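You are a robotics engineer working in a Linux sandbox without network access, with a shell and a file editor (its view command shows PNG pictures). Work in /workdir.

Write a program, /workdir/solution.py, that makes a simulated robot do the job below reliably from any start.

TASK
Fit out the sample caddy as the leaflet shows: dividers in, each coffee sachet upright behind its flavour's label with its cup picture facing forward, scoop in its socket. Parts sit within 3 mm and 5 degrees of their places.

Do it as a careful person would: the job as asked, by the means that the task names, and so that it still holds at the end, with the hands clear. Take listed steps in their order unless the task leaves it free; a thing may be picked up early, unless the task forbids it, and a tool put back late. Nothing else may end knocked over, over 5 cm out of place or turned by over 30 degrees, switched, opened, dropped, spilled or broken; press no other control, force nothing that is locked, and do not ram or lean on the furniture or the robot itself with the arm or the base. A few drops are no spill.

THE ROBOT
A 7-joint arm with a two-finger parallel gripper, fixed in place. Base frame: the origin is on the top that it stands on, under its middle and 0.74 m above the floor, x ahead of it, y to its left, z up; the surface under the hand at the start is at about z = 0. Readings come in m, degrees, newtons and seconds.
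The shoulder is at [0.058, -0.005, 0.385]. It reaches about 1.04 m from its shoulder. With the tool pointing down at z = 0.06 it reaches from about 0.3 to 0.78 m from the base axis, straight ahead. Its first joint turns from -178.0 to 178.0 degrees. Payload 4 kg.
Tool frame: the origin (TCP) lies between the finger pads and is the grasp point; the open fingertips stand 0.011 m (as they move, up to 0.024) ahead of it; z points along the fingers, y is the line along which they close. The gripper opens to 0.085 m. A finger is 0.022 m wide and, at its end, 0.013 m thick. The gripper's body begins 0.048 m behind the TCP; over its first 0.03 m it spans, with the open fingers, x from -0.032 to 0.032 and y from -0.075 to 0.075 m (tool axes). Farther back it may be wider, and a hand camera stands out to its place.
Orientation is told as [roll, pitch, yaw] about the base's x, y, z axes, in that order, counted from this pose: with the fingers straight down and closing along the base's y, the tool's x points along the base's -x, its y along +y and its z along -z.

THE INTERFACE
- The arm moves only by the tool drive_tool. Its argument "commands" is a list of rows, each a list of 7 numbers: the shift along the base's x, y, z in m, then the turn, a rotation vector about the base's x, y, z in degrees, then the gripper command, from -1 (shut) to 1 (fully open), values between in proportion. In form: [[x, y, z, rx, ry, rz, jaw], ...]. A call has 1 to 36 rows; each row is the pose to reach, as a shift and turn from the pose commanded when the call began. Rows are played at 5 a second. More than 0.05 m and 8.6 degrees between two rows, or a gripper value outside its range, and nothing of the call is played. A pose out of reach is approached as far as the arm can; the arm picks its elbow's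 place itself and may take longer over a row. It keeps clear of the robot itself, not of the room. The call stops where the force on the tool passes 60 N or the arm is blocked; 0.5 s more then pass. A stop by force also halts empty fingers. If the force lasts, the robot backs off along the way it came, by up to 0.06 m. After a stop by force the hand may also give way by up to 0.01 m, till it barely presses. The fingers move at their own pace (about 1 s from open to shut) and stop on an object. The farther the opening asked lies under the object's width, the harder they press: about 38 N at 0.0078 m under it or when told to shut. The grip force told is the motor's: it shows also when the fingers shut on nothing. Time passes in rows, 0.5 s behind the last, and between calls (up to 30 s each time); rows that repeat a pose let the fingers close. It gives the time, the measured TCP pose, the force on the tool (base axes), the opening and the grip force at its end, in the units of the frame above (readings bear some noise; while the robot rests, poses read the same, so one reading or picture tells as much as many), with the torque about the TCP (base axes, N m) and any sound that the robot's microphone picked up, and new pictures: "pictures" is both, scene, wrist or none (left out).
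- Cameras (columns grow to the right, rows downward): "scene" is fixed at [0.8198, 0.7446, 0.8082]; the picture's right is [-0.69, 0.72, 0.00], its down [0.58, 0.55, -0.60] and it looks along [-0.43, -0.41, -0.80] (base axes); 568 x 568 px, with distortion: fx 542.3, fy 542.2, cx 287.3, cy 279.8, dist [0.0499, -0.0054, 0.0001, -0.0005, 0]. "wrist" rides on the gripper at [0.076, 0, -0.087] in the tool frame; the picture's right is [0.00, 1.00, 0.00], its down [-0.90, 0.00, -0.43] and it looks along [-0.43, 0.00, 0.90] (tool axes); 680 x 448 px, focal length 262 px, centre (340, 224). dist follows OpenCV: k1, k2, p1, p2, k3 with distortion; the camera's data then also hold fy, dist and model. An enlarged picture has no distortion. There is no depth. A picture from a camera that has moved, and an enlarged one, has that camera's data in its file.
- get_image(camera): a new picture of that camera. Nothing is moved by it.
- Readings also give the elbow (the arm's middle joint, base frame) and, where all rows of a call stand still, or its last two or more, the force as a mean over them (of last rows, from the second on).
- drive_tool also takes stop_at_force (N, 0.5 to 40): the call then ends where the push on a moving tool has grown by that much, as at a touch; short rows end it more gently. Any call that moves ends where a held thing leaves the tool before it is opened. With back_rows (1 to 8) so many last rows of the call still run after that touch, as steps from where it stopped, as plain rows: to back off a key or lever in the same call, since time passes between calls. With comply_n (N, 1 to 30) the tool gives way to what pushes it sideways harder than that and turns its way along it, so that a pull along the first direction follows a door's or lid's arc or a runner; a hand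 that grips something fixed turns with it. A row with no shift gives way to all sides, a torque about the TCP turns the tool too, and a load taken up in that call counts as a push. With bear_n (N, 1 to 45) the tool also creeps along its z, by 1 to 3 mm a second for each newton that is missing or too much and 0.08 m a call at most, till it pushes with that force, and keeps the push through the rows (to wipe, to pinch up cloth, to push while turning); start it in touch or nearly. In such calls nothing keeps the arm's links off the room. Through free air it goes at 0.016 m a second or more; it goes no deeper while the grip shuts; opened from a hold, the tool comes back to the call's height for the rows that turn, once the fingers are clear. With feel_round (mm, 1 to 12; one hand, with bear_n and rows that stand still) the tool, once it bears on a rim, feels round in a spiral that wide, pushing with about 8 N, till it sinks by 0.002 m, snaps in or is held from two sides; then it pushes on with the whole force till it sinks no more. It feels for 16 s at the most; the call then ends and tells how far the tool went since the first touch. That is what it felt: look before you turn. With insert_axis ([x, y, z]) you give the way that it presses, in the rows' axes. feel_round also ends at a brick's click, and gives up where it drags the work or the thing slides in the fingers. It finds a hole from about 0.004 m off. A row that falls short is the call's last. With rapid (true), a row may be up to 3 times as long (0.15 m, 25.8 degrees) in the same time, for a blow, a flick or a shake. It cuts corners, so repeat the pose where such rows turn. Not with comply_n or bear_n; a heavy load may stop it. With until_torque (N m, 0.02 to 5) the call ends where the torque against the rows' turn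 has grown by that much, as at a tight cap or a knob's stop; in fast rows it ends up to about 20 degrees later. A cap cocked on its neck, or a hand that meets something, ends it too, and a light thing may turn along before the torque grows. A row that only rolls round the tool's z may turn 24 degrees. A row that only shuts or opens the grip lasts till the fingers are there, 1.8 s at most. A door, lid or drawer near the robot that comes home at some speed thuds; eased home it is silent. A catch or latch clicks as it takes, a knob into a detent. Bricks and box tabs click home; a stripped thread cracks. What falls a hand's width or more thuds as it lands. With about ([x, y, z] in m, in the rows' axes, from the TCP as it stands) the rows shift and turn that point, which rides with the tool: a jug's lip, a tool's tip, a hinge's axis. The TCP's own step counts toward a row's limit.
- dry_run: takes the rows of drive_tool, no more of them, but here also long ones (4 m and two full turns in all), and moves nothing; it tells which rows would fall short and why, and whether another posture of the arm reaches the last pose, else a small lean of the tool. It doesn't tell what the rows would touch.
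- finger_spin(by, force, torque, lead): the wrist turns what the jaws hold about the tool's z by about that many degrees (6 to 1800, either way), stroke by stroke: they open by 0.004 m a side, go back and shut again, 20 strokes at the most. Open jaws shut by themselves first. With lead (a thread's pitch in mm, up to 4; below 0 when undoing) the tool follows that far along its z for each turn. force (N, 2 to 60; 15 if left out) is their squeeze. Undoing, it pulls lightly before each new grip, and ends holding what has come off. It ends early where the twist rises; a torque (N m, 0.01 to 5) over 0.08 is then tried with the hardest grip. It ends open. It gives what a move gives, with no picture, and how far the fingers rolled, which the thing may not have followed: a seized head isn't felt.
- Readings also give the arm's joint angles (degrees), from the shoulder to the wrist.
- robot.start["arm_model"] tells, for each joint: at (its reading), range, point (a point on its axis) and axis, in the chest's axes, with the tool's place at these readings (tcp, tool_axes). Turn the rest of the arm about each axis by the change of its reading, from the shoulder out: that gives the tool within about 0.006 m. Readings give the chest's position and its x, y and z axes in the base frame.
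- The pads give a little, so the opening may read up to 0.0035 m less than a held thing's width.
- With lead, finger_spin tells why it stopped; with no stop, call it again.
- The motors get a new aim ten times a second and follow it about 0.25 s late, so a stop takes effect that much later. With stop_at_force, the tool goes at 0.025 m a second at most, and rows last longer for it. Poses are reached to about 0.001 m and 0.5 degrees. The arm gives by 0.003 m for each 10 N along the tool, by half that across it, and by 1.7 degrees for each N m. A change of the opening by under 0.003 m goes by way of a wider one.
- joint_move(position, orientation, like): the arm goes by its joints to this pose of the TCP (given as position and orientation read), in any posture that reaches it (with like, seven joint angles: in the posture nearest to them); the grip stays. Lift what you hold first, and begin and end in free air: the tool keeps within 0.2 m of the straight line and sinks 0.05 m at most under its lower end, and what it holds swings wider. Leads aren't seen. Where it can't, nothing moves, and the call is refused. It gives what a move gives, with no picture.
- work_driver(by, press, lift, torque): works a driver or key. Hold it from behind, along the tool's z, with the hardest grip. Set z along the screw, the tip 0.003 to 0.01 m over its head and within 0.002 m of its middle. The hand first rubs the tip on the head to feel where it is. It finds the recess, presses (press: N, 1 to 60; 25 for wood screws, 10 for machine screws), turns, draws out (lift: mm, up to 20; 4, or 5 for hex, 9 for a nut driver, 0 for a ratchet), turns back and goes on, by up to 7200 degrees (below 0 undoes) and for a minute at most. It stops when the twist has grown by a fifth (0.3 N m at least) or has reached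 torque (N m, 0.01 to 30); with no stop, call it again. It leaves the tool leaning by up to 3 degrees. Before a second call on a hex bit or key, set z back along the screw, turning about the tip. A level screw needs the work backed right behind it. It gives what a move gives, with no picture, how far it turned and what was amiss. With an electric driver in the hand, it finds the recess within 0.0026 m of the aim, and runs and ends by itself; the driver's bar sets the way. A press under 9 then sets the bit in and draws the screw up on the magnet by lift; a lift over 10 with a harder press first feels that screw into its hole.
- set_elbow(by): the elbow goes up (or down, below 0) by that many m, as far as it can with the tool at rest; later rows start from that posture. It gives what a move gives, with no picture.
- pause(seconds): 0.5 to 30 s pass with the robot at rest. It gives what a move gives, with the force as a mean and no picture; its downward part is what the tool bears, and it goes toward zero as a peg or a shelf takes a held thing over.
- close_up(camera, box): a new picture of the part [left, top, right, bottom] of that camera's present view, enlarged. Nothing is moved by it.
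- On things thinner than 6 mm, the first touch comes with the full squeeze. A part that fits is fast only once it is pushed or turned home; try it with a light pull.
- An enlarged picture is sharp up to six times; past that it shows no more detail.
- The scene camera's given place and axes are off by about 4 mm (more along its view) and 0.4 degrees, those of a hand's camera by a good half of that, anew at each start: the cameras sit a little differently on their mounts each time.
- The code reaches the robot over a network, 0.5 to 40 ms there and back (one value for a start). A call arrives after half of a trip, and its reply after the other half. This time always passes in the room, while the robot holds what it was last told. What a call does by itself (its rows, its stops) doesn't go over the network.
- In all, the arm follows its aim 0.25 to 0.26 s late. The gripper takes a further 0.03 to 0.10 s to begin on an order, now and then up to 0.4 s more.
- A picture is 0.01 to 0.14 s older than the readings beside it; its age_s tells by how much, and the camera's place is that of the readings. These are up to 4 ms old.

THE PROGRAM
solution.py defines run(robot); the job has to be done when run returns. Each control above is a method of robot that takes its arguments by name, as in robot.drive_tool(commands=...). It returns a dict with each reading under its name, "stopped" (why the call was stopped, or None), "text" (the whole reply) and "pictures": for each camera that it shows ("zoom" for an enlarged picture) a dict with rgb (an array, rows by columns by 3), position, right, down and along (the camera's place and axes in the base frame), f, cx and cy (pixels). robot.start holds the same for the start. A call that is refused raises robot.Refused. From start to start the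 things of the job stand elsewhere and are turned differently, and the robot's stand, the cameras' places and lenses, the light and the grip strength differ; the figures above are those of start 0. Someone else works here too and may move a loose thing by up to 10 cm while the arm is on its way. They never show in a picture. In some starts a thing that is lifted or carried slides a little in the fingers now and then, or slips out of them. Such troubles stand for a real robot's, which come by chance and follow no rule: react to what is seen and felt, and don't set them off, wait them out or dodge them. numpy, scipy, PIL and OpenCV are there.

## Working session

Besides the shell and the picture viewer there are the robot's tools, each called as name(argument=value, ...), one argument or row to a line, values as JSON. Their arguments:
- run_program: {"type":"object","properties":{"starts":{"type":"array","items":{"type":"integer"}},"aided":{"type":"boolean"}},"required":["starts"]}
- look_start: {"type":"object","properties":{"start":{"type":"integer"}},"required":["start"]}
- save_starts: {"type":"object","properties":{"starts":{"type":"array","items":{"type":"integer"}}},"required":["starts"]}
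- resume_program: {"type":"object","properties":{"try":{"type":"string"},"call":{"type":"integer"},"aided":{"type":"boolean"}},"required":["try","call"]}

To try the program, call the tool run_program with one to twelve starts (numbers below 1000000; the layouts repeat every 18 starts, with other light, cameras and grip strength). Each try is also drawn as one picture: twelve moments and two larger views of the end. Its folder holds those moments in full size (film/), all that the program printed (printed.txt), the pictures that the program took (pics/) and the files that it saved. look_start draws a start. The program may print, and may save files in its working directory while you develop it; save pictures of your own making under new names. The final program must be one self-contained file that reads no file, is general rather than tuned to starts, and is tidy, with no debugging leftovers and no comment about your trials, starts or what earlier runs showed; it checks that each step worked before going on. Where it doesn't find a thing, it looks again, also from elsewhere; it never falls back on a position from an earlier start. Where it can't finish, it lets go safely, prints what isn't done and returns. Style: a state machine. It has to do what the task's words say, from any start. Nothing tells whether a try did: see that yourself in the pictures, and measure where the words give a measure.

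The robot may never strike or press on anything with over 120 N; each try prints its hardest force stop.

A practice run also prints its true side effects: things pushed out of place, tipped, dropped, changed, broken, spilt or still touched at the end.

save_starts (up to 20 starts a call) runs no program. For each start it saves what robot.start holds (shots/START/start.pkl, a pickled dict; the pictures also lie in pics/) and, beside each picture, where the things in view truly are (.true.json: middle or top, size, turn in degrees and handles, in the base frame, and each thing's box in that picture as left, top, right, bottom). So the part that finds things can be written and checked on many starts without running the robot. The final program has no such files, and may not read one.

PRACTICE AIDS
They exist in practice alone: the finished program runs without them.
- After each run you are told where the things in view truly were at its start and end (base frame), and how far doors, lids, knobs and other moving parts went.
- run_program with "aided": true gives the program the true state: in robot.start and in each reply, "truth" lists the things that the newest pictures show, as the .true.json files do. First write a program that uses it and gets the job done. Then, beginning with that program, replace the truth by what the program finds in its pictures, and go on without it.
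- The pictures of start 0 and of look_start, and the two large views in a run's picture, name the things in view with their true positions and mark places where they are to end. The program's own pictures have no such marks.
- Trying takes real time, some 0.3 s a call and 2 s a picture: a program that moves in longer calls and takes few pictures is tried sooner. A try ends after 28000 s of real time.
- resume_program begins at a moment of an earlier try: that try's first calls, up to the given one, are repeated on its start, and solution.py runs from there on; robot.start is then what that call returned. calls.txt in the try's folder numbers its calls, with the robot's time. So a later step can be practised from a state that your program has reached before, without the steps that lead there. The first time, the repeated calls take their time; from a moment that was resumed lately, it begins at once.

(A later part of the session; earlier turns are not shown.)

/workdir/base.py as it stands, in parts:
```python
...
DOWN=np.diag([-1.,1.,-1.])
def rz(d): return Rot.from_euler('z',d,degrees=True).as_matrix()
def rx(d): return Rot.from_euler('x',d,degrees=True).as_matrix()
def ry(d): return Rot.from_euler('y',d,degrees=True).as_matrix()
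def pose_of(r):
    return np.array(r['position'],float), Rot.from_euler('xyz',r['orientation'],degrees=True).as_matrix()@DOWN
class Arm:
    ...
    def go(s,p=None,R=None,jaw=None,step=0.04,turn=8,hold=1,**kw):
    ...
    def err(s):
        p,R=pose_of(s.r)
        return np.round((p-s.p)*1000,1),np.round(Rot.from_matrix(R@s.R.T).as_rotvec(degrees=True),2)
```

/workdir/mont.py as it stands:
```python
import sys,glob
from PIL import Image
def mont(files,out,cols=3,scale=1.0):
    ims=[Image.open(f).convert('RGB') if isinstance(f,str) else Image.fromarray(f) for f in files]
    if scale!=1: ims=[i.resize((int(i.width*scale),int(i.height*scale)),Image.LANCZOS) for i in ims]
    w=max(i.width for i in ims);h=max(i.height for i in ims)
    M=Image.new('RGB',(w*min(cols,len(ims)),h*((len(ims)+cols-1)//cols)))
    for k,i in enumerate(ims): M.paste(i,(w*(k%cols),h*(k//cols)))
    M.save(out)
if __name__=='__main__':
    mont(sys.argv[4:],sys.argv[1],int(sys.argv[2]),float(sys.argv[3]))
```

run_program(
  starts=[0],
  aided=true,
)

```text
start 0: the program ran to its end; ended at 42 s after 47 calls; force stops 0; side effects: none; picture: runs/005_start0/film.png
truly, at the start (base frame, m): long divider middle [0.41, 0.295, 0.036], turned 180.0 degrees; long divider middle [0.41, 0.245, 0.036], turned 180.0 degrees; short divider middle [0.715, 0.43, 0.036], turned -90.0 degrees; short divider middle [0.715, 0.29, 0.036], turned -90.0 degrees; medium roast sachet middle [0.615, 0.25, 0.058], turned 180.0 degrees; medium roast sachet middle [0.195, 0.415, 0.058], turned 180.0 degrees; medium roast sachet middle [0.615, 0.415, 0.058], turned 0.0 degrees; chocolate sachet middle [0.615, 0.47, 0.058], turned 180.0 degrees; chocolate sachet middle [0.195, 0.36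, 0.058], turned 0.0 degrees; chocolate sachet middle [0.615, 0.305, 0.058], turned 180.0 degrees; vanilla nut sachet middle [0.615, 0.36, 0.058], turned 180.0 degrees; vanilla nut sachet middle [0.195, 0.305, 0.058], turned 180.0 degrees; vanilla nut sachet middle [0.195, 0.47, 0.058], turned 180.0 degrees; coffee scoop middle [0.1, 0.407, 0.063], turned 180.0 degrees; caddy leaflet middle [0.43, 0.073, 0.133], turned 178.0 degrees
truly, at the end (base frame, m): long divider middle [0.41, 0.295, 0.036], turned 180.0 degrees; long divider middle [0.41, 0.245, 0.036], turned 180.0 degrees; short divider middle [0.715, 0.43, 0.036], turned -90.0 degrees; short divider middle [0.715, 0.29, 0.036], turned -90.0 degrees; medium roast sachet middle [0.615, 0.25, 0.058], turned 180.0 degrees; medium roast sachet middle [0.195, 0.415, 0.058], turned 180.0 degrees; medium roast sachet middle [0.615, 0.415, 0.058], turned 0.0 degrees; chocolate sachet middle [0.615, 0.47, 0.058], turned 180.0 degrees; chocolate sachet middle [0.195, 0.36, 0.058], turned 0.0 degrees; chocolate sachet middle [0.615, 0.305, 0.058], turned 180.0 degrees; vanilla nut sachet middle [0.615, 0.36, 0.058], turned 180.0 degrees; vanilla nut sachet middle [0.195, 0.305, 0.058], turned 180.0 degrees; vanilla nut sachet middle [0.195, 0.47, 0.058], turned 180.0 degrees; coffee scoop middle [0.1, 0.407, 0.063], turned 180.0 degrees; caddy board middle [0.41, 0.36, 0.019], turned 180.0 degrees; sample caddy middle [0.399, 0.435, 0.034], turned 180.0 degrees
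]
(0, -75, 130, 90) (array([1. , 0.3, 0.7]), array([ -0.09,   0.11, -12.3 ])) [19.0, 83.9, -88.5, 79.5, 83.6, 89.7, 159.3] [-0.9, -1.0, -0.5] [0.02, -0.02, -0.01] [0.4568, 0.1256, 0.4361]
(100, -75, 130, 90) (array([-0.3,  1.1,  0.9]), array([ -0.08,   0.21, -12.3 ])) [23.2, 83.0, -88.8, 92.6, 82.9, 88.5, 142.1] [1.0, 1.0, -0.5] [0.03, -0.01, -0.01] [0.4488, 0.1544, 0.4424]
(100, -75, 130, 180) (array([ 0.4,  0.8, -0.3]), array([ -0.29,   0.33, -68.  ])) [23.7, 89.8, -97.4, 92.5, 89.1, 97.3, 175.7] [0.1, 0.3, -1.8] [0.0, 0.0, 0.01] [0.4504, 0.1573, 0.3928]
(0, -75, 130, 180) (array([-98.4,   1. ,  -0.4]), array([ -0.26,   0.18, -68.1 ])) [24.2, 92.6, -101.0, 92.4, 91.8, 101.1, 175.6] [0.7, -0.2, 0.0] [-0.01, 0.0, 0.01] [0.4491, 0.1628, 0.3702]
(0, -90, 130, 180) (array([-98.7, -10.9,   0.8]), array([ 2.90e-01,  6.00e-02, -6.81e+01])) [24.5, 92.3, -100.9, 92.4, 92.1, 100.8, 175.4] [0.3, 0.6, 0.9] [0.0, 0.0, 0.01] [0.4472, 0.1635, 0.3724]
(0, -90, 130, 90) (array([-99.8, -10.7,  -0.1]), array([ 6.00e-02, -2.90e-01, -6.81e+01])) [24.1, 88.2, -95.3, 92.1, 88.1, 95.5, 85.5] [-0.3, -0.4, 0.1] [0.0, -0.02, 0.01] [0.4509, 0.1612, 0.4049]
(0, -90, 130, 0) (array([-99.5, -10.7,  -1. ]), array([ -0.18,   0.12, -68.2 ])) [23.7, 86.3, -92.7, 91.9, 86.0, 92.6, -4.0] [0.3, -0.6, 0.1] [-0.01, 0.01, 0.04] [0.445, 0.1584, 0.4186]
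(0, -90, 130, -90) (array([-99. , -11.3,  -0.6]), array([  0.18,   0.26, -68.3 ])) [23.2, 83.9, -89.6, 92.4, 83.9, 89.1, -93.9] [-0.5, -0.5, 0.2] [0.01, -0.03, 0.0] [0.4497, 0.1527, 0.4341]
(0, 50, 130, -90) (array([-97.8, -12.2,  -0.7]), array([  0.18,   0.26, -68.3 ])) [5.5, 83.5, -91.9, 115.6, 83.3, 88.6, -99.4] [1.1, 0.6, 0.6] [-0.01, -0.02, 0.0] [0.4792, 0.0292, 0.4389]
(250, -20, 160, -90) (array([-99.5, -13.2,  -0.7]), array([  0.18,   0.26, -68.3 ])) [44.0, 76.2, -91.7, 119.2, 77.4, 84.6, -141.1] [0.8, 0.7, -0.1] [-0.01, 0.05, 0.01] [0.3607, 0.2743, 0.4911]
(250, -20, 160, 0) (array([-99.5, -11.6,  -0.4]), array([ 6.00e-02,  9.00e-02, -6.83e+01])) [45.1, 83.2, -98.4, 118.7, 80.1, 94.0, -53.0] [-0.6, 0.9, 0.1] [0.02, -0.02, -0.03] [0.36, 0.2884, 0.4419]
(-230, 70, 160, 0) (array([-99.1, -10.8,   0.6]), array([-3.00e-02,  1.50e-01, -6.84e+01])) [-1.9, 85.0, -95.8, 79.6, 86.1, 96.6, 33.5] [-0.2, -0.4, 0.2] [-0.02, 0.0, 0.02] [0.479, -0.0269, 0.4265]
(-200, 0, 160, 0) (array([-99.1, -10.8,  -1.2]), array([ 6.00e-02,  9.00e-02, -6.83e+01])) [7.0, 85.1, -95.4, 76.2, 86.4, 96.3, 28.1] [-1.0, -0.5, -0.5] [-0.02, 0.01, 0.0] [0.4747, 0.0359, 0.4268]
```

```bash
cd /workdir; cut -c1-420 runs/005_start0/printed.txt | head -30; ls runs/005_start0/pics/*.png | wc -l; head -30 runs/005_start0/calls.txt | cut -c1-250; python3 mont.py pics/a.png 3 0.9 $(ls runs/005_start0/pics/*wrist.png | sed -n 2,10p)
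```

```text
[{'name': 'long divider', 'centre': [0.41, 0.295, 0.036], 'size': [0.229, 0.004, 0.056], 'yaw': 180.0, 'tilt': 0, 'foot_top_z': [0.008, 0.064]}, {'name': 'long divider', 'centre': [0.41, 0.245, 0.036], 'size': [0.229, 0.004, 0.056], 'yaw': 180.0, 'tilt': 0, 'foot_top_z': [0.008, 0.064]}, {'name': 'short divider', 'centre': [0.715, 0.43, 0.036], 'size': [0.073, 0.004, 0.056], 'yaw': -90.0, 'tilt': 0, 'foot_top_z': [0.
(0, 0, 300, 0) (array([1.4, 2. , 0.4]), array([-0. , -0.1, -0.1])) [17.8, 41.0, -50.6, 82.5, 32.3, 71.6, 108.4] [-0.9, 0.5, 0.6] [0.0, 0.02, 0.01] [0.3212, 0.0751, 0.7059]
time: 3.8
position: [0.4114, 0.362, 0.3004]
orientation: [0.0, -0.1, -0.1]
force: [-0.9, 0.5, 0.6]
mean force: [-0.06, 0.28, -0.32]
torque: [0.0, 0.02, 0.01]
width: 0.0854
finger_force: 0.0
joint angles: [17.8, 41.0, -50.6, 82.5, 32.3, 71.6, 108.4]
elbow: [0.3212, 0.0751, 0.7059]
joints allow a turn about the tool's z of: [360.0, -90.0]
chest position: [-0.0001, 0.0001, 0.3847]
chest axes: [[1.0, 0.0, 0.0], [0.0, 1.0, 0.0], [0.0, 0.0, 1.0]]
dict_keys(['stopped', 'text', 'time', 'position', 'orientation', 'force', 'mean force', 'torque', 'width', 'finger_force', 'joint angles', 'elbow', "joints allow a turn about the tool's z of", 'chest position', 'chest axes', 'truth', 'pictures'])
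(0, -75, 150, 0) (array([-0.3,  2. ,  1.2]), array([-0. , -0.1, -0.1])) [29.9, 56.8, -41.9, 79.6, 40.8, 59.0, 99.9] [-1.3, 0.3, 1.0] [0.02, 0.0, 0.0] [0.365, 0.168, 0.6174]
(90, -75, 130, 0) (array([1.2, 1.6, 0.5]), array([ 0. , -0.1,  0. ])) [35.3, 54.1, -41.2, 92.1, 43.6, 50.9, 86.5] [-0.6, -0.9, 0.2] [0.0, 0.02, -0.01] [0.3395, 0.1907, 0.6335]
(-90, -75, 130, 0) (array([-0.2,  1.5,  1.7]), array([ 0. , -0.1,  0. ])) [27.2, 64.7, -42.1, 64.2, 41.9, 65.3, 111.2] [0.0, 0.6, -1.0] [0.02, -0.02, -0.01] [0.4018, 0.1672, 0.567]
(-90, -75, 130, 90) (array([0.1, 0.1, 0. ]), array([ -0.08,   0.21, -12.3 ])) [18.8, 84.8, -88.1, 63.5, 84.3, 90.8, 175.5] [0.4, -0.1, -0.5] [0.0, -0.01, -0.01] [0.461, 0.1229, 0.4318]
(0, -75, 130, 90) (array([1. , 0.3, 0.7]), array([ -0.09,   0.11, -12.3 ])) [19.0, 83.9, -88.5, 79.5, 83.6, 89.7, 159.3] [-0.9, -1.0, -0.5] [0.02, -0.02, -0.01] [0.4568, 0.1256, 0.4361]
(100, -75, 130, 90) (array([-0.3,  1.1,  0.9]), array([ -0.08,   0.21, -12.3 ])) [23.2, 83.0, -88.8, 92.6, 82.9, 88.5, 142.1] [1.0, 1.0, -0.5] [0.03, -0.01, -0.01] [0.4488, 0.1544, 0.4424]
(100, -75, 130, 180) (array([ 0.4,  0.8, -0.3]), array([ -0.29,   0.33, -68.  ])) [23.7, 89.8, -97.4, 92.5, 89.1, 97.3, 175.7] [0.1, 0.3, -1.8] [0.0, 0.0, 0.01] [0.4504, 0.1573, 0.3928]
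(0, -75, 130, 180) (array([-98.4,   1. ,  -0.4]), array([ -0.26,   0.18, -68.1 ])) [24.2, 92.6, -101.0, 92.4, 91.8, 101.1, 175.6] [0.7, -0.2, 0.0] [-0.01, 0.0, 0.01] [0.4491, 0.1628, 0.3702]
(0, -90, 130, 180) (array([-98.7, -10.9,   0.8]), array([ 2.90e-01,  6.00e-02, -6.81e+01])) [24.5, 92.3, -100.9, 92.4, 92.1, 100.8, 175.4] [0.3, 0.6, 0.9] [0.0, 0.0, 0.01] [0.4472, 0.1635, 0.3724]
(0, -90, 130, 90) (array([-99.8, -10.7,  -0.1]), array([ 6.00e-02, -2.90e-01, -6.81e+01])) [24.1, 88.2, -95.3, 92.1, 88.1, 95.5, 85.5] [-0.3, -0.4, 0.1] [0.0, -0.02, 0.01] [0.4509, 0.1612, 0.4049]
(0, -90, 130, 0) (array([-99.5, -10.7,  -1. ]), array([ -0.18,   0.12, -68.2 ])) [23.7, 86.3, -92.7, 91.9, 86.0, 92.6, -4.0] [0.3, -0.6, 0.1] [-0.01, 0.01, 0.04] [0.445, 0.1584, 0.4186]
(0, -90, 130, -90) (array([-99. , -11.3,  -0.6]), array([  0.18,   0.26, -68.3 ])) [23.2, 83.9, -89.6, 92.4, 83.9, 89.1, -93.9] [-0.5, -0.5, 0.2] [0.01, -0.03, 0.0] [0.4497, 0.1527, 0.4341]
(0, 50, 130, -90) (array([-97.8, -12.2,  -0.7]), array([  0.18,   0.26, -68.3 ])) [5.5, 83.5, -91.9, 115.6, 83.3, 88.6, -99.4] [1.1, 0.6, 0.6] [-0.01, -0.02, 0.0] [0.4792, 0.0292, 0.4389]
(250, -20, 160, -90) (array([-99.5, -13.2,  -0.7]), array([  0.18,   0.26, -68.3 ])) [44.0, 76.2, -91.7, 119.2, 77.4, 84.6, -141.1] [0.8, 0.7, -0.1] [-0.01, 0.05, 0.01] [0.3607, 0.2743, 0.4911]
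48
1 2.5 s drive_tool
2 3.8 s drive_tool
3 5.8 s drive_tool
4 5.8 s close_up
5 5.8 s close_up
6 7.4 s drive_tool
7 7.4 s close_up
8 7.4 s close_up
9 9.3 s drive_tool
10 9.4 s close_up
11 9.4 s close_up
12 12.7 s drive_tool
13 12.7 s close_up
14 12.7 s close_up
15 14.3 s drive_tool
16 14.3 s close_up
17 14.3 s close_up
18 15.9 s drive_tool
19 15.9 s close_up
20 15.9 s close_up
21 17.4 s drive_tool
22 17.5 s close_up
23 17.5 s close_up
24 18.3 s drive_tool
25 18.3 s close_up
26 18.3 s close_up
27 19.1 s drive_tool
28 22.4 s drive_tool
29 25.8 s drive_tool
30 29.1 s drive_tool
```

View /workdir/pics/a.png

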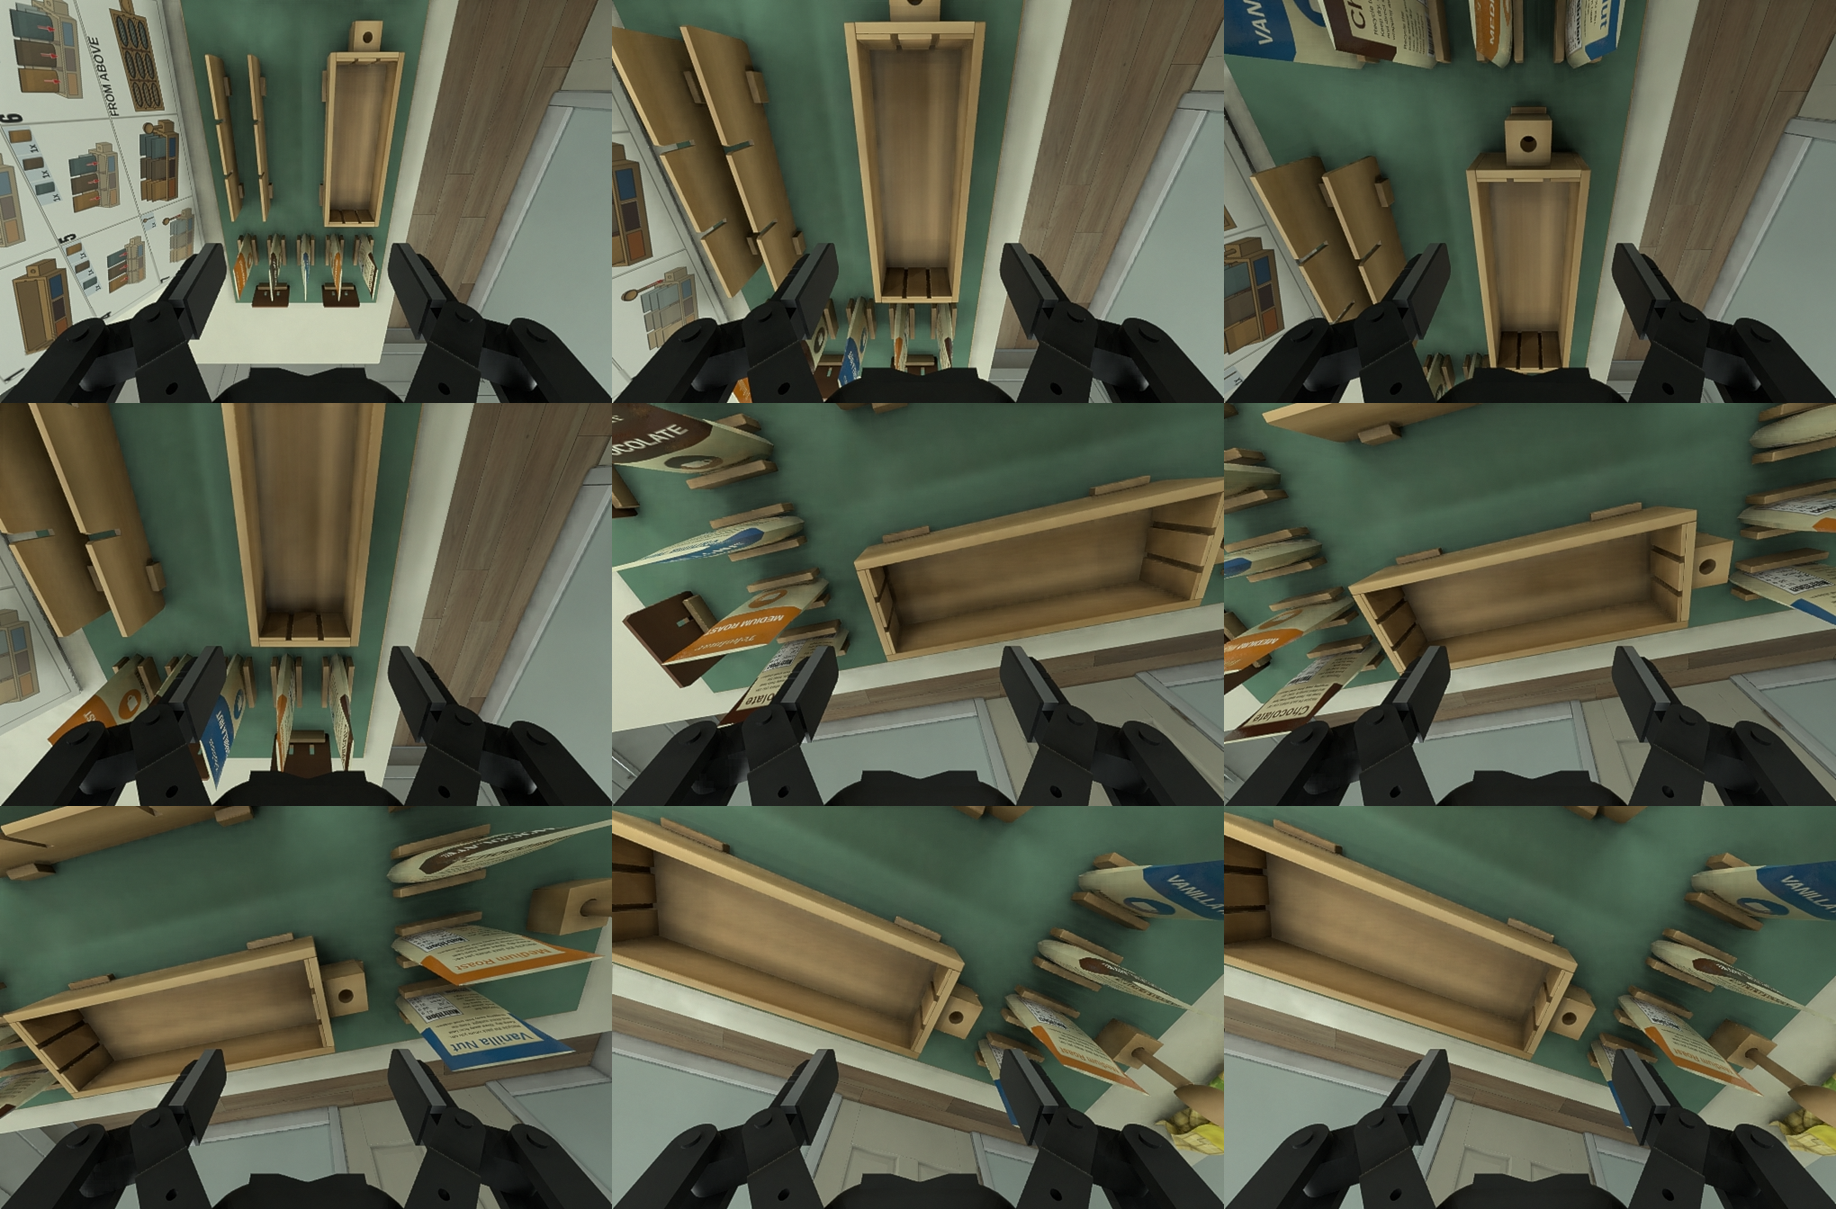

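```bash
cd /workdir; cat > tools.py <<'E'
import json,glob,numpy as np,cv2
from PIL import Image,ImageDraw
from base import *
def load(f):
    c=json.load(open(f.replace('.png','.json')))
    for k in ('position','right','down','along'): c[k]=np.array(c[k])
    c['rgb']=np.array(Image.open(f).convert('RGB')); return c
def proj(c,P):
    d=P-c['position']; z=d@c['along']; x=d@c['right']/z; y=d@c['down']/z
    if 'dist' in c:
        k1,k2,p1,p2,k3=c['dist']; r=x*x+y*y; g=1+k1*r+k2*r*r+k3*r**3
        x,y=x*g+2*p1*x*y+p2*(r+2*x*x),y*g+p1*(r+2*y*y)+2*p2*x*y
    return np.stack([c['cx']+c['f']*x,c['cy']+c.get('fy',c['f'])*y],-1),z
def rect(c,org,B,axes,fixed,r0,r1,res,grid=10):
    "plane picture in board mm; axes e.g. (0,1) fixed value of the third"
    u=np.arange(r0[0],r0[1],1/res); v=np.arange(r1[1],r1[0],-1/res)
    U,V=np.meshgrid(u,v); P=np.zeros(U.shape+(3,))+fixed; P[...,axes[0]]=U; P[...,axes[1]]=V
    q,z=proj(c,org+P/1000@B.T); q[z<=0]=-10
    im=cv2.remap(c['rgb'],(q[...,0]-.5).astype('f4'),(q[...,1]-.5).astype('f4'),cv2.INTER_CUBIC)
    im=np.clip(im*1.35,0,255).astype('u1')
    I=Image.fromarray(im); D=ImageDraw.Draw(I,'RGBA')
    if grid:
        for x in range(int(np.ceil(r0[0]/grid))*grid,int(r0[1]),grid):
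            D.line([((x-r0[0])*res,0),((x-r0[0])*res,I.height)],fill=(0,255,255,70)); D.text(((x-r0[0])*res+2,0),str(x),fill=(255,255,0))
        for y in range(int(np.ceil(r1[0]/grid))*grid,int(r1[1]),grid):
            D.line([(0,(r1[1]-y)*res),(I.width,(r1[1]-y)*res)],fill=(0,255,255,70)); D.text((0,(r1[1]-y)*res),str(y),fill=(255,255,0))
    return np.array(I)
E
ls runs/005_start0/pics/*.png | xargs -n1 basename | tr '\n' ' '; python3 mont.py pics/a.png 3 0.9 $(ls runs/005_start0/pics/*zoom.png | sed -n '1,6p;19,21p')
```

```text
000_scene.png 000_wrist.png 002_wrist.png 003_wrist.png 005_zoom.png 006_zoom.png 007_wrist.png 008_zoom.png 009_zoom.png 010_wrist.png 011_zoom.png 012_zoom.png 013_wrist.png 015_zoom.png 016_zoom.png 017_wrist.png 018_zoom.png 019_zoom.png 020_wrist.png 021_zoom.png 022_zoom.png 023_wrist.png 024_zoom.png 025_zoom.png 026_wrist.png 028_zoom.png 029_zoom.png 030_wrist.png 031_wrist.png 032_wrist.png 034_wrist.png 035_zoom.png 036_zoom.png 037_wrist.png 039_zoom.png 040_zoom.png 041_wrist.png 042_zoom.png 043_zoom.png 044_wrist.png 046_zoom.png 047_zoom.png 048_wrist.png 049_zoom.png 050_zoom.png 051_wrist.png 052_zoom.png 053_zoom.png 
```

View /workdir/pics/a.png

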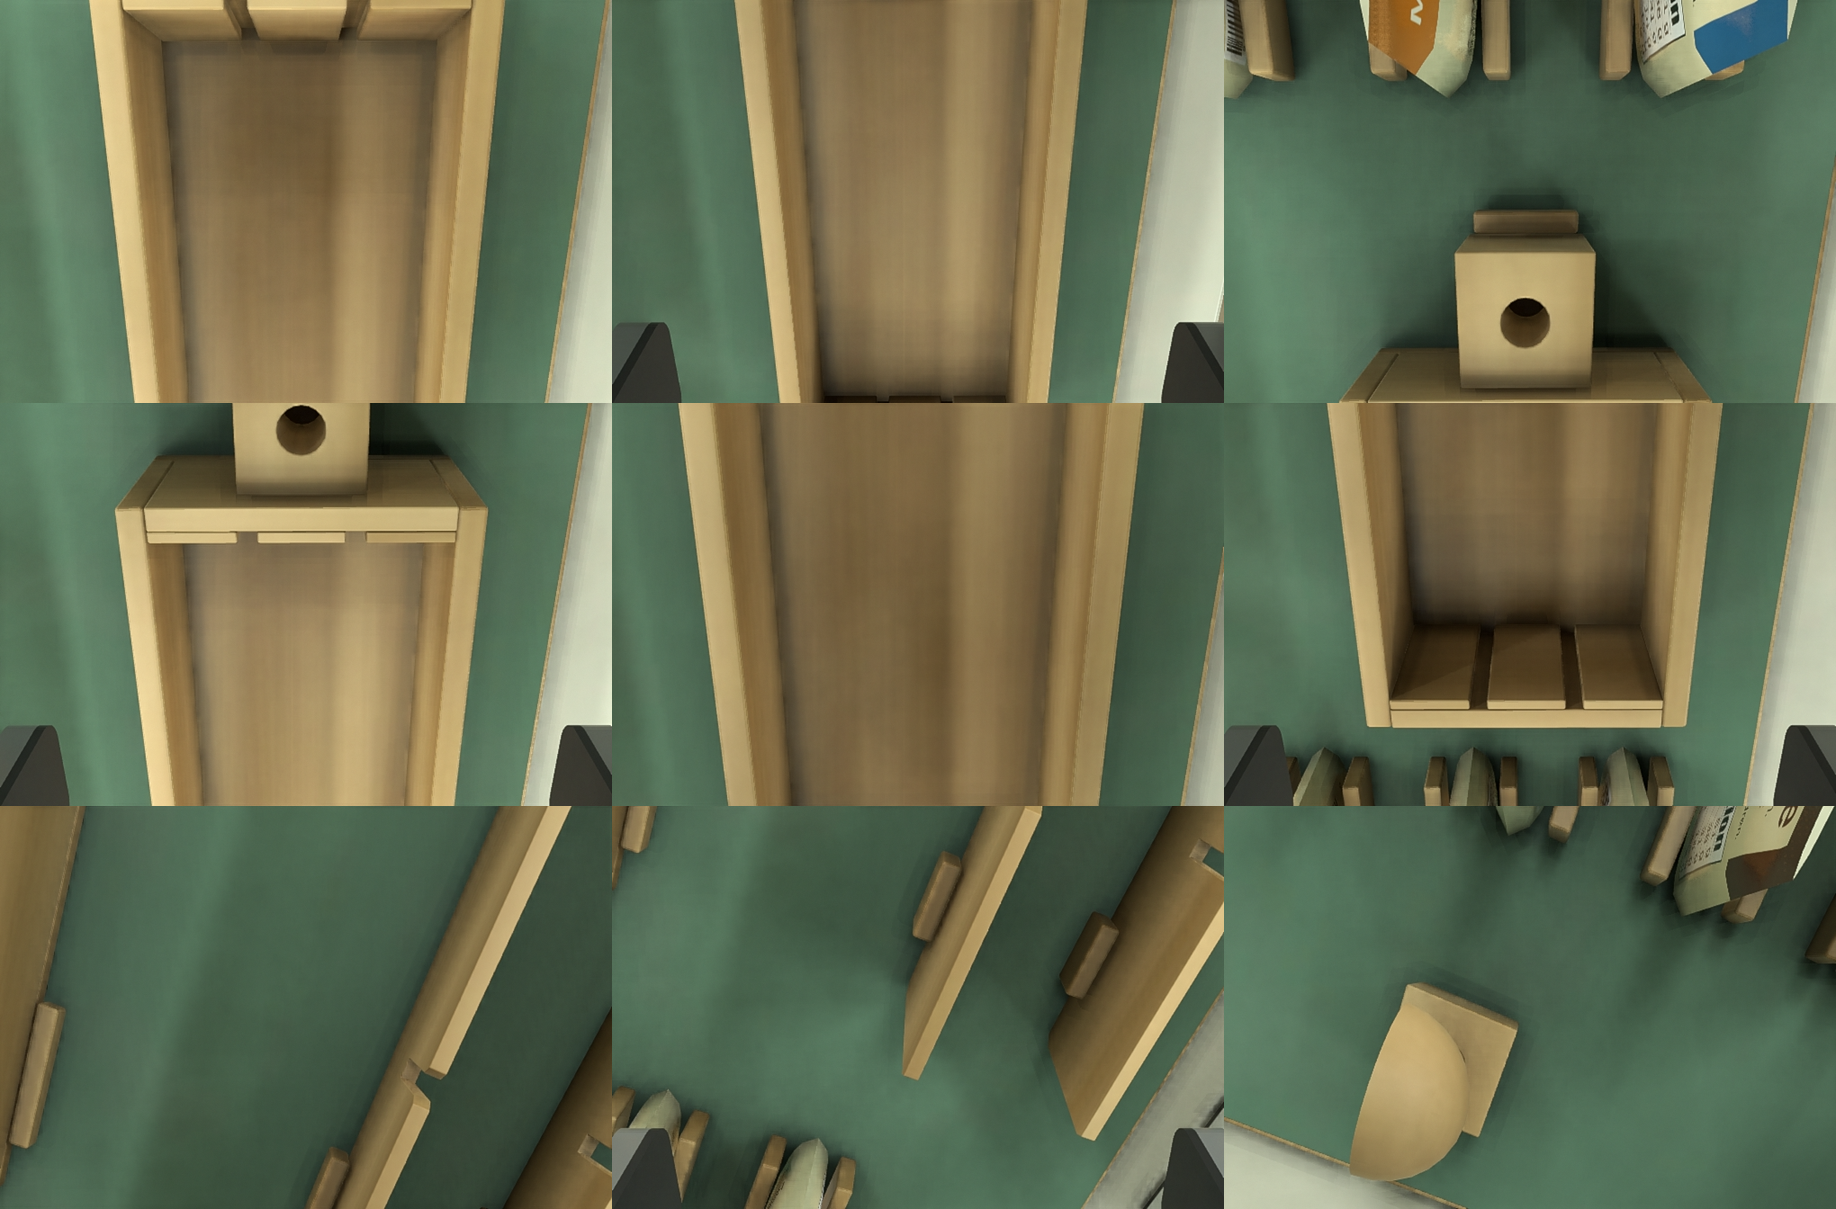

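```bash
cd /workdir; python3 - <<'E'
from tools import *
from mont import mont
org=np.array([.41,.36,0]);B=rz(180)
L=lambda n:load(f'runs/005_start0/pics/{n}.png')
ims=[rect(L('012_zoom'),org,B,(0,1),59,(90,160),(-125,-25),8),rect(L('016_zoom') if 0 else L('012_zoom'),org,B,(0,1),40,(90,160),(-125,-25),8)]
ims=[rect(L('009_zoom'),org,B,(0,1),59,(90,160),(-125,-25),8),rect(L('008_zoom'),org,B,(0,1),40,(90,160),(-125,-25),8),rect(L('012_zoom'),org,B,(0,1),59,(-140,-70),(-125,-25),8)]
mont(ims,'pics/a.png',3)
E
```

```text
(no output)
```

View /workdir/pics/a.png

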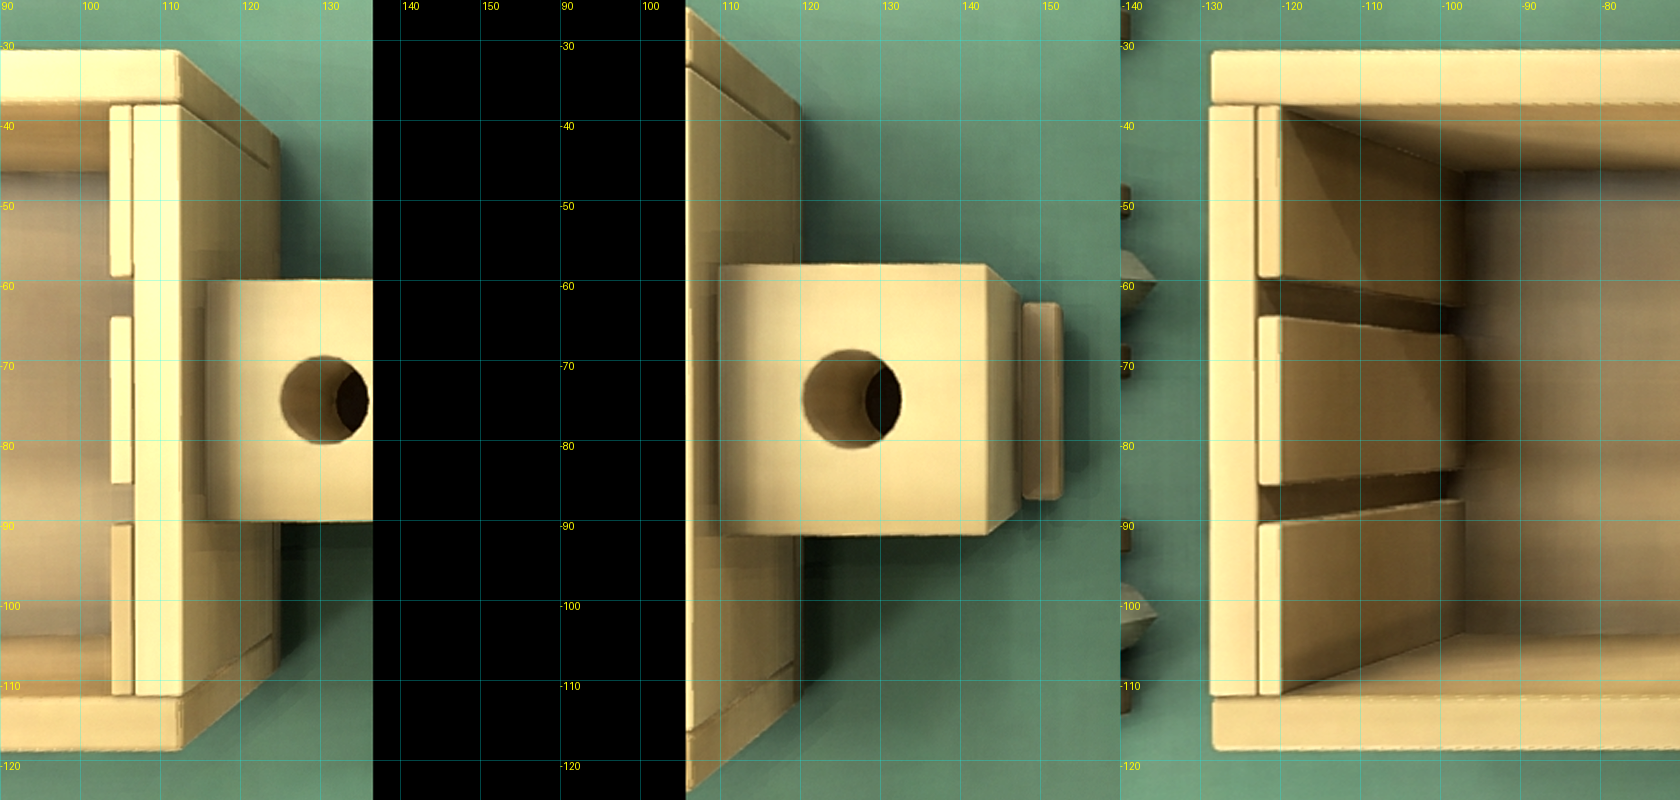

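```bash
cd /workdir; cat > explore2.py <<'E'
def run(robot):
    np.set_printoptions(suppress=True,precision=2)
    a=Arm(robot)
    B=rz(180); c=np.array([0.41,0.36,0])
    W=lambda x,y,z:c+B@np.array([x,y,z])/1000
    def goto(p,R,n=1,show=False,**kw):
        for i in range(n):
            a.p,a.R=pose_of(a.r); a.go(p,R,hold=1,**kw)
            if show: print('   ',a.err(),a.r['time'])
    def view(x,y,z,yaw,zooms=(),pitch=0,roll=0):
        goto(W(x,y,z),rz(yaw)@ry(pitch)@rx(roll)@DOWN,pictures='wrist')
        r=a.r
        print((x,y,z,yaw,pitch),a.err(),r['joint angles'],r['elbow'])
        if 'short' in r['text']: print(r['text'])
        for b in zooms: robot.close_up(camera='wrist',box=b)
    Z=[[227,40,453,190],[227,150,453,300]]
    a.go(W(0,0,350))
    goto(W(-5,-62,130),DOWN,5,True)
    for k in range(6):
        a.go(a.p+[0,0,-0.005]); print('down',a.err())
    for k in range(6):
        a.go(a.p+[0,0.0003,0]); print('side',a.err())
    for k in range(6):
        a.go(a.p+[0,-0.0003,0]); print('back',a.err())
    for k in range(4):
        a.go(a.p,rz(0.15)@a.R); print('turn',a.err(),a.r['orientation'])
    goto(W(-5,-62,160),DOWN,3,True)
    goto(W(40,-90,160),rz(-180+1)@DOWN,5,True)
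    view(0,-75,140,-179,Z)
    view(-80,-75,140,-179,Z)
    view(0,-75,140,-90,Z)
    view(60,-75,140,-90,Z)
    view(0,-20,140,-90,Z,pitch=-25)
    view(-40,-20,140,-90,Z,pitch=-25)
    view(0,-75,200,-90)
    view(0,-110,150,-90,Z,pitch=-40)
    view(0,-75,200,-179)
    view(130,0,150,-179,Z,pitch=-30)
    view(260,-47,170,-179,Z,pitch=-30)
    view(280,-47,170,-90,Z,pitch=-30)
    view(100,0,200,-20)
    view(-150,55,170,0,Z,pitch=-30)
    view(-250,70,170,0,Z,pitch=-30)
    view(-250,70,170,-30,Z,pitch=-10)
    print(robot.dry_run(commands=[[0.1,0.15,-0.1,0,0,0,1]])['text'])
    print(robot.dry_run(commands=[[0.0,0.0,0,0,0,170,1]]))
    for j in (0.5,0,-0.5,-0.8,-0.9,-1):
        a.go(jaw=j,hold=3,pictures='wrist'); print(j,a.r['width'],a.r['finger_force'],a.r['position'])
E
cat base.py explore2.py > solution.py
```

```text
(no output)
```

run_program(
  starts=[0],
)

```text
start 0: the program ran to its end; ended at 81 s after 86 calls; force stops 0; side effects: none; picture: runs/006_start0/film.png
truly, at the start (base frame, m): long divider middle [0.41, 0.295, 0.036], turned 180.0 degrees; long divider middle [0.41, 0.245, 0.036], turned 180.0 degrees; short divider middle [0.715, 0.43, 0.036], turned -90.0 degrees; short divider middle [0.715, 0.29, 0.036], turned -90.0 degrees; medium roast sachet middle [0.615, 0.25, 0.058], turned 180.0 degrees; medium roast sachet middle [0.195, 0.415, 0.058], turned 180.0 degrees; medium roast sachet middle [0.615, 0.415, 0.058], turned 0.0 degrees; chocolate sachet middle [0.615, 0.47, 0.058], turned 180.0 degrees; chocolate sachet middle [0.195, 0.36, 0.058], turned 0.0 degrees; chocolate sachet middle [0.615, 0.305, 0.058], turned 180.0 degrees; vanilla nut sachet middle [0.615, 0.36, 0.058], turned 180.0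 degrees; vanilla nut sachet middle [0.195, 0.305, 0.058], turned 180.0 degrees; vanilla nut sachet middle [0.195, 0.47, 0.058], turned 180.0 degrees; coffee scoop middle [0.1, 0.407, 0.063], turned 180.0 degrees; caddy leaflet middle [0.43, 0.073, 0.133], turned 178.0 degrees
truly, at the end (base frame, m): long divider middle [0.41, 0.295, 0.036], turned 180.0 degrees; long divider middle [0.41, 0.245, 0.036], turned 180.0 degrees; short divider middle [0.715, 0.43, 0.036], turned -90.0 degrees; short divider middle [0.715, 0.29, 0.036], turned -90.0 degrees; medium roast sachet middle [0.615, 0.25, 0.058], turned 180.0 degrees; medium roast sachet middle [0.195, 0.415, 0.058], turned 180.0 degrees; medium roast sachet middle [0.615, 0.415, 0.058], turned 0.0 degrees; chocolate sachet middle [0.615, 0.47, 0.058], turned 180.0 degrees; chocolate sachet middle [0.195, 0.36, 0.058], turned 0.0 degrees; chocolate sachet middle [0.615, 0.305, 0.058], turned 180.0 degrees; vanilla nut sachet middle [0.615, 0.36, 0.058], turned 180.0 degrees; vanilla nut sachet middle [0.195, 0.305, 0.058], turned 180.0 degrees; vanilla nut sachet middle [0.195, 0.47, 0.058], turned 180.0 degrees; coffee scoop middle [0.1, 0.407, 0.063], turned 180.0 degrees; caddy board middle [0.41, 0.36, 0.019], turned 180.0 degrees; caddy leaflet middle [0.43, 0.073, 0.133], turned 178.0 degrees
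 [-0.02, 0.01, -0.01]
width: 0.0854
finger_force: 0.1
joint angles: [60.8, 84.0, -8.9, 9.8, 26.4, 116.7, 31.4]
elbow: [0.2688, 0.3636, 0.4308]
out of reach, approached as far as the arm can: row 6 (row 6: joint 6 at its end (1 is at the shoulder); short by 0.008 m and 5.0 degrees)
joints allow a turn about the tool's z of: [210.0, -140.0]
chest position: [-0.0001, 0.0001, 0.3847]
chest axes: [[1.0, 0.0001, 0.0], [-0.0001, 1.0, 0.0], [0.0, 0.0, 1.0]]
(0, -75, 200, -179, 0) (array([ 0.6,  0. , -0.2]), array([-0. ,  0.1, -0.1])) [48.9, 45.1, -3.8, 78.5, 3.1, 56.7, -52.3] [0.2589, 0.2213, 0.6847]
(130, 0, 150, -179, -30) (array([-2.5,  0.5,  1.4]), array([ 0.18, -0.2 , -0.1 ])) [35.0, 50.4, -15.3, 90.8, -10.7, 61.4, -39.2] [0.3275, 0.1809, 0.6572]
(260, -47, 170, -179, -30) (array([ 0.9,  0.1, -0.7]), array([ 0.18, -0.2 , -0.1 ])) [47.1, 45.3, -18.6, 99.5, -16.1, 52.7, -49.5] [0.2656, 0.2166, 0.6845]
(280, -47, 170, -90, -30) (array([ 1.2, -1.6, -1. ]), array([-0.6 , -0.09,  0.15])) [69.1, 55.4, -26.0, 78.6, 21.1, 82.3, -9.5] [0.1881, 0.3184, 0.6249]
(100, 0, 200, -20, 0) (array([ 0.3, -0.2,  0.5]), array([0.04, 0.41, 0.3 ])) [23.4, 43.1, -49.7, 103.5, 40.2, 53.0, 69.2] [0.3272, 0.1071, 0.6982]
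(-150, 55, 170, 0, -30) (array([0.3, 1.7, 0.7]), array([ 0.09,  0.1 , -0.45])) [22.3, 46.8, -30.0, 101.9, 80.8, 40.4, 72.0] [0.3443, 0.107, 0.6733]
(-250, 70, 170, 0, -30) (array([-0.3, -0.3, -2.4]), array([ 0.09, -0.1 , -0.05])) [14.9, 53.4, -32.0, 87.4, 75.6, 40.5, 90.7] [0.3861, 0.0796, 0.6367]
(-250, 70, 170, -30, -10) (array([ 0. , -0.1,  1.1]), array([ 0.07, -0.27,  0.24])) [14.7, 62.9, -38.9, 57.8, 47.2, 68.1, 97.2] [0.4221, 0.0853, 0.5787]
would fall short: row 1 (row 1: joint 4 at its end (1 is at the shoulder); short by 0.08 m and 0.0 degrees; no clear posture reaches the last pose from here; it does with the tool turned by [26.0, -15.0, 5.0] degrees about the base axes)
{'stopped': None, 'text': 'would fall short: row 1 (row 1: joint 7 at its end (1 is at the shoulder); short by 0.0 m and 84.0 degrees; another posture of the arm reaches the last pose)', 'would fall short': 'row 1 (row 1: joint 7 at its end (1 is at the shoulder); short by 0.0 m and 84.0 degrees; another posture of the arm reaches the last pose)', 'pictures': {}}
0.5 0.0642 0.2 [0.6599, 0.2897, 0.171]
0 0.0422 0.0 [0.6599, 0.2898, 0.171]
-0.5 0.0212 0.1 [0.6599, 0.2898, 0.1709]
-0.8 0.0083 0.1 [0.6599, 0.2898, 0.1709]
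-0.9 0.0039 0.1 [0.6599, 0.2898, 0.1709]
-1 0.0 31.1 [0.66, 0.2899, 0.1708]
```

```bash
cd /workdir; d=$(ls -d runs/*/ | tail -1); echo $d; sed 's/array//g' $d/printed.txt | cut -c1-400;  ls $d/pics/*.png | xargs -n1 basename | tr '\n' ' '
```

```text
runs/006_start0/
    (([-1.7, -0.5,  0.1]), ([ 0. , -0.1, -0. ])) 4.4
    (([ 0.1, -1.1,  0.6]), ([-0. , -0.1, -0.1])) 5.4
    (([ 0.2,  0.7, -0.5]), ([ 0. , -0.1, -0. ])) 6.3
    (([0.3, 0.7, 0.8]), ([ 0. , -0.1,  0. ])) 7.2
    (([ 0.3, -1. , -0.2]), ([ 0.1,  0.6, -0.1])) 8.1
down (([ 0.3, -0.7, -0.7]), ([0. , 0.6, 0. ]))
down (([-0.3, -1.4, -1.1]), ([0. , 0.6, 0. ]))
down (([ 0.1, -1.6, -0.5]), ([0. , 0.6, 0. ]))
down (([ 0.1, -1.6, -0.7]), ([0. , 0.6, 0. ]))
down (([ 0.2, -1.4, -0.3]), ([0. , 0.6, 0. ]))
down (([ 0.3, -1.5, -0.4]), ([0. , 0.6, 0. ]))
side (([ 0.4, -1.8, -0.1]), ([0. , 0.6, 0. ]))
side (([-0.2, -1.3, -0.3]), ([0. , 0.6, 0. ]))
side (([-0.1, -1.7, -0.3]), ([ 0. ,  0.6, -0.1]))
side (([ 0.5, -1.2, -0.4]), ([0. , 0.6, 0. ]))
side (([ 0.6, -1.5, -0.2]), ([ 0.1,  0.6, -0. ]))
side (([ 0.6, -1.9, -0.3]), ([0. , 0.6, 0. ]))
back (([ 0.6, -1.5, -1.5]), ([0. , 0.6, 0. ]))
back (([ 0.7, -1.2, -1.3]), ([0. , 0.6, 0. ]))
back (([ 0.7, -0.9, -1.3]), ([0. , 0.6, 0. ]))
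back (([-0.2, -1.3, -1.3]), ([ 0.1,  0.6, -0. ]))
back (([-0.3, -1. , -1.5]), ([0. , 0.6, 0. ]))
back (([ 0.4, -1.7, -1.4]), ([ 0. ,  0.6, -0.1]))
turn (([ 0.6, -1.5, -0.6]), ([0.1 , 0.6 , 0.25])) [0.1, 0.6, 0.4]
turn (([ 0.5, -1.4, -0.8]), ([-0. ,  0.6,  0.1])) [0.0, 0.6, 0.4]
turn (([-0.1, -2.5, -0.4]), ([-0.  ,  0.6 ,  0.05])) [0.0, 0.6, 0.5]
turn (([-0.2, -2.5, -0.5]), ([-0.01,  0.6 , -0.1 ])) [0.0, 0.6, 0.5]
    (([-0.6,  1.8, -1.1]), ([0.1, 0. , 0.5])) 29.5
    (([ 0.5, -0.4,  0.2]), ([0., 0., 0.])) 30.5
    (([-0.3,  0.3,  0.2]), ([0., 0., 0.])) 31.4
    (([ 0.9, -1.3,  0.7]), ([ 0.2,  0.2, -0.1])) 36.7
    (([-0.5,  0.3, -0.7]), ([-0.2, -0.2, -0.1])) 37.6
    (([0.5, 1.1, 0.2]), ([ 0.2,  0.2, -0.1])) 38.5
    (([-0.2, -0.4,  0.5]), ([-0.2, -0.1, -0.1])) 39.5
    (([ 0.5, -0.3, -0.6]), ([ 0.1,  0.2, -0.1])) 40.4
(0, -75, 140, -179, 0) (([ 0.1, -0.1,  0.8]), ([0.1, 0.2, 0.5])) [51.8, 49.7, 1.6, 81.2, -1.9, 49.1, -48.1] [0.2618, 0.2485, 0.6575]
(-80, -75, 140, -179, 0) (([ 0.5,  0.3, -1.4]), ([-0.3, -0.1, -0.1])) [46.3, 56.0, 2.0, 67.1, -1.6, 57.0, -43.4] [0.3055, 0.248, 0.6204]
(0, -75, 140, -90, 0) (([-1. , -0.2,  1.1]), ([0.4, 0. , 0. ])) [40.0, 51.6, -20.0, 81.3, 20.1, 50.3, 24.1] [0.3141, 0.2065, 0.6482]
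(60, -75, 140, -90, 0) (([-0.1, -1. , -0.7]), ([-0.2,  0. , -0.1])) [44.8, 48.4, -19.3, 89.0, 20.2, 46.2, 17.7] [0.2854, 0.2166, 0.6674]
(0, -20, 140, -90, -25) (([-0.4,  0.4,  0.3]), ([0.1 , 0.18, 0.12])) [49.8, 60.0, -12.3, 65.3, 23.9, 78.7, 22.5] [0.2983, 0.2749, 0.5962]
(-40, -20, 140, -90, -25) (([-0.2, -1.7,  0.1]), ([-0.2 , -0.09, -0.36])) [47.7, 63.0, -11.5, 58.3, 24.6, 81.9, 26.4] [0.3189, 0.2719, 0.5767]
(0, -75, 200, -90, 0) (([-0.1,  1.7,  0.7]), ([ 0.1, -0.1,  0.2])) [39.5, 47.0, -21.8, 78.1, 18.6, 58.2, 25.5] [0.2999, 0.188, 0.6708]
(0, -110, 150, -90, -40) (([ 0.1, -3.1,  6.1]), ([ 5.1 , -0.24,  0.18])) [60.8, 84.0, -8.9, 9.8, 26.4, 116.7, 31.4] [0.2688, 0.3636, 0.4308]
time: 53.5
position: [0.4101, 0.4669, 0.1561]
orientation: [0.3, -34.9, -90.0]
force: [0.0, -0.1, 0.2]
torque: [-0.02, 0.01, -0.01]
width: 0.0854
finger_force: 0.1
joint angles: [60.8, 84.0, -8.9, 9.8, 26.4, 116.7, 31.4]
elbow: [0.2688, 0.3636, 0.4308]
out of reach, approached as far as the arm can: row 6 (row 6: joint 6 at its end (1 is at the shoulder); short by 0.008 m and 5.0 degrees)
joints allow a turn about the tool's z of: [210.0, -140.0]
chest position: [-0.0001, 0.0001, 0.3847]
chest axes: [[1.0, 0.0001, 0.0], [-0.0001, 1.0, 0.0], [0.0, 0.0, 1.0]]
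(0, -75, 200, -179, 0) (([ 0.6,  0. , -0.2]), ([-0. ,  0.1, -0.1])) [48.9, 45.1, -3.8, 78.5, 3.1, 56.7, -52.3] [0.2589, 0.2213, 0.6847]
(130, 0, 150, -179, -30) (([-2.5,  0.5,  1.4]), ([ 0.18, -0.2 , -0.1 ])) [35.0, 50.4, -15.3, 90.8, -10.7, 61.4, -39.2] [0.3275, 0.1809, 0.6572]
(260, -47, 170, -179, -30) (([ 0.9,  0.1, -0.7]), ([ 0.18, -0.2 , -0.1 ])) [47.1, 45.3, -18.6, 99.5, -16.1, 52.7, -49.5] [0.2656, 0.2166, 0.6845]
(280, -47, 170, -90, -30) (([ 1.2, -1.6, -1. ]), ([-0.6 , -0.09,  0.15])) [69.1, 55.4, -26.0, 78.6, 21.1, 82.3, -9.5] [0.1881, 0.3184, 0.6249]
(100, 0, 200, -20, 0) (([ 0.3, -0.2,  0.5]), ([0.04, 0.41, 0.3 ])) [23.4, 43.1, -49.7, 103.5, 40.2, 53.0, 69.2] [0.3272, 0.1071, 0.6982]
(-150, 55, 170, 0, -30) (([0.3, 1.7, 0.7]), ([ 0.09,  0.1 , -0.45])) [22.3, 46.8, -30.0, 101.9, 80.8, 40.4, 72.0] [0.3443, 0.107, 0.6733]
(-250, 70, 170, 0, -30) (([-0.3, -0.3, -2.4]), ([ 0.09, -0.1 , -0.05])) [14.9, 53.4, -32.0, 87.4, 75.6, 40.5, 90.7] [0.3861, 0.0796, 0.6367]
(-250, 70, 170, -30, -10) (([ 0. , -0.1,  1.1]), ([ 0.07, -0.27,  0.24])) [14.7, 62.9, -38.9, 57.8, 47.2, 68.1, 97.2] [0.4221, 0.0853, 0.5787]
would fall short: row 1 (row 1: joint 4 at its end (1 is at the shoulder); short by 0.08 m and 0.0 degrees; no clear posture reaches the last pose from here; it does with the tool turned by [26.0, -15.0, 5.0] degrees about the base axes)
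{'stopped': None, 'text': 'would fall short: row 1 (row 1: joint 7 at its end (1 is at the shoulder); short by 0.0 m and 84.0 degrees; another posture of the arm reaches the last pose)', 'would fall short': 'row 1 (row 1: joint 7 at its end (1 is at the shoulder); short by 0.0 m and 84.0 degrees; another posture of the arm reaches the last pose)', 'pictures': {}}
0.5 0.0642 0.2 [0.6599, 0.2897, 0.171]
0 0.0422 0.0 [0.6599, 0.2898, 0.171]
-0.5 0.0212 0.1 [0.6599, 0.2898, 0.1709]
-0.8 0.0083 0.1 [0.6599, 0.2898, 0.1709]
-0.9 0.0039 0.1 [0.6599, 0.2898, 0.1709]
-1 0.0 31.1 [0.66, 0.2899, 0.1708]
000_scene.png 000_wrist.png 043_wrist.png 044_zoom.png 045_zoom.png 046_wrist.png 048_zoom.png 049_zoom.png 050_wrist.png 051_zoom.png 052_zoom.png 053_wrist.png 054_zoom.png 055_zoom.png 056_wrist.png 058_zoom.png 059_zoom.png 060_wrist.png 061_zoom.png 062_zoom.png 063_wrist.png 064_wrist.png 065_zoom.png 066_zoom.png 067_wrist.png 069_wrist.png 070_zoom.png 071_zoom.png 072_wrist.png 073_zoom.png 074_zoom.png 075_wrist.png 077_zoom.png 078_zoom.png 079_wrist.png 080_wrist.png 081_zoom.png 082_zoom.png 083_wrist.png 085_zoom.png 086_zoom.png 087_wrist.png 088_zoom.png 089_zoom.png 092_wrist.png 093_wrist.png 095_wrist.png 096_wrist.png 097_wrist.png 098_wrist.png 
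```

```bash
cd /workdir; P=runs/006_start0/pics; python3 mont.py pics/a.png 3 0.9 $P/056_wrist.png $P/058_zoom.png $P/069_wrist.png $P/072_wrist.png $P/074_zoom.png $P/075_wrist.png $P/080_wrist.png $P/083_wrist.png $P/098_wrist.png
```

```text
(no output)
```

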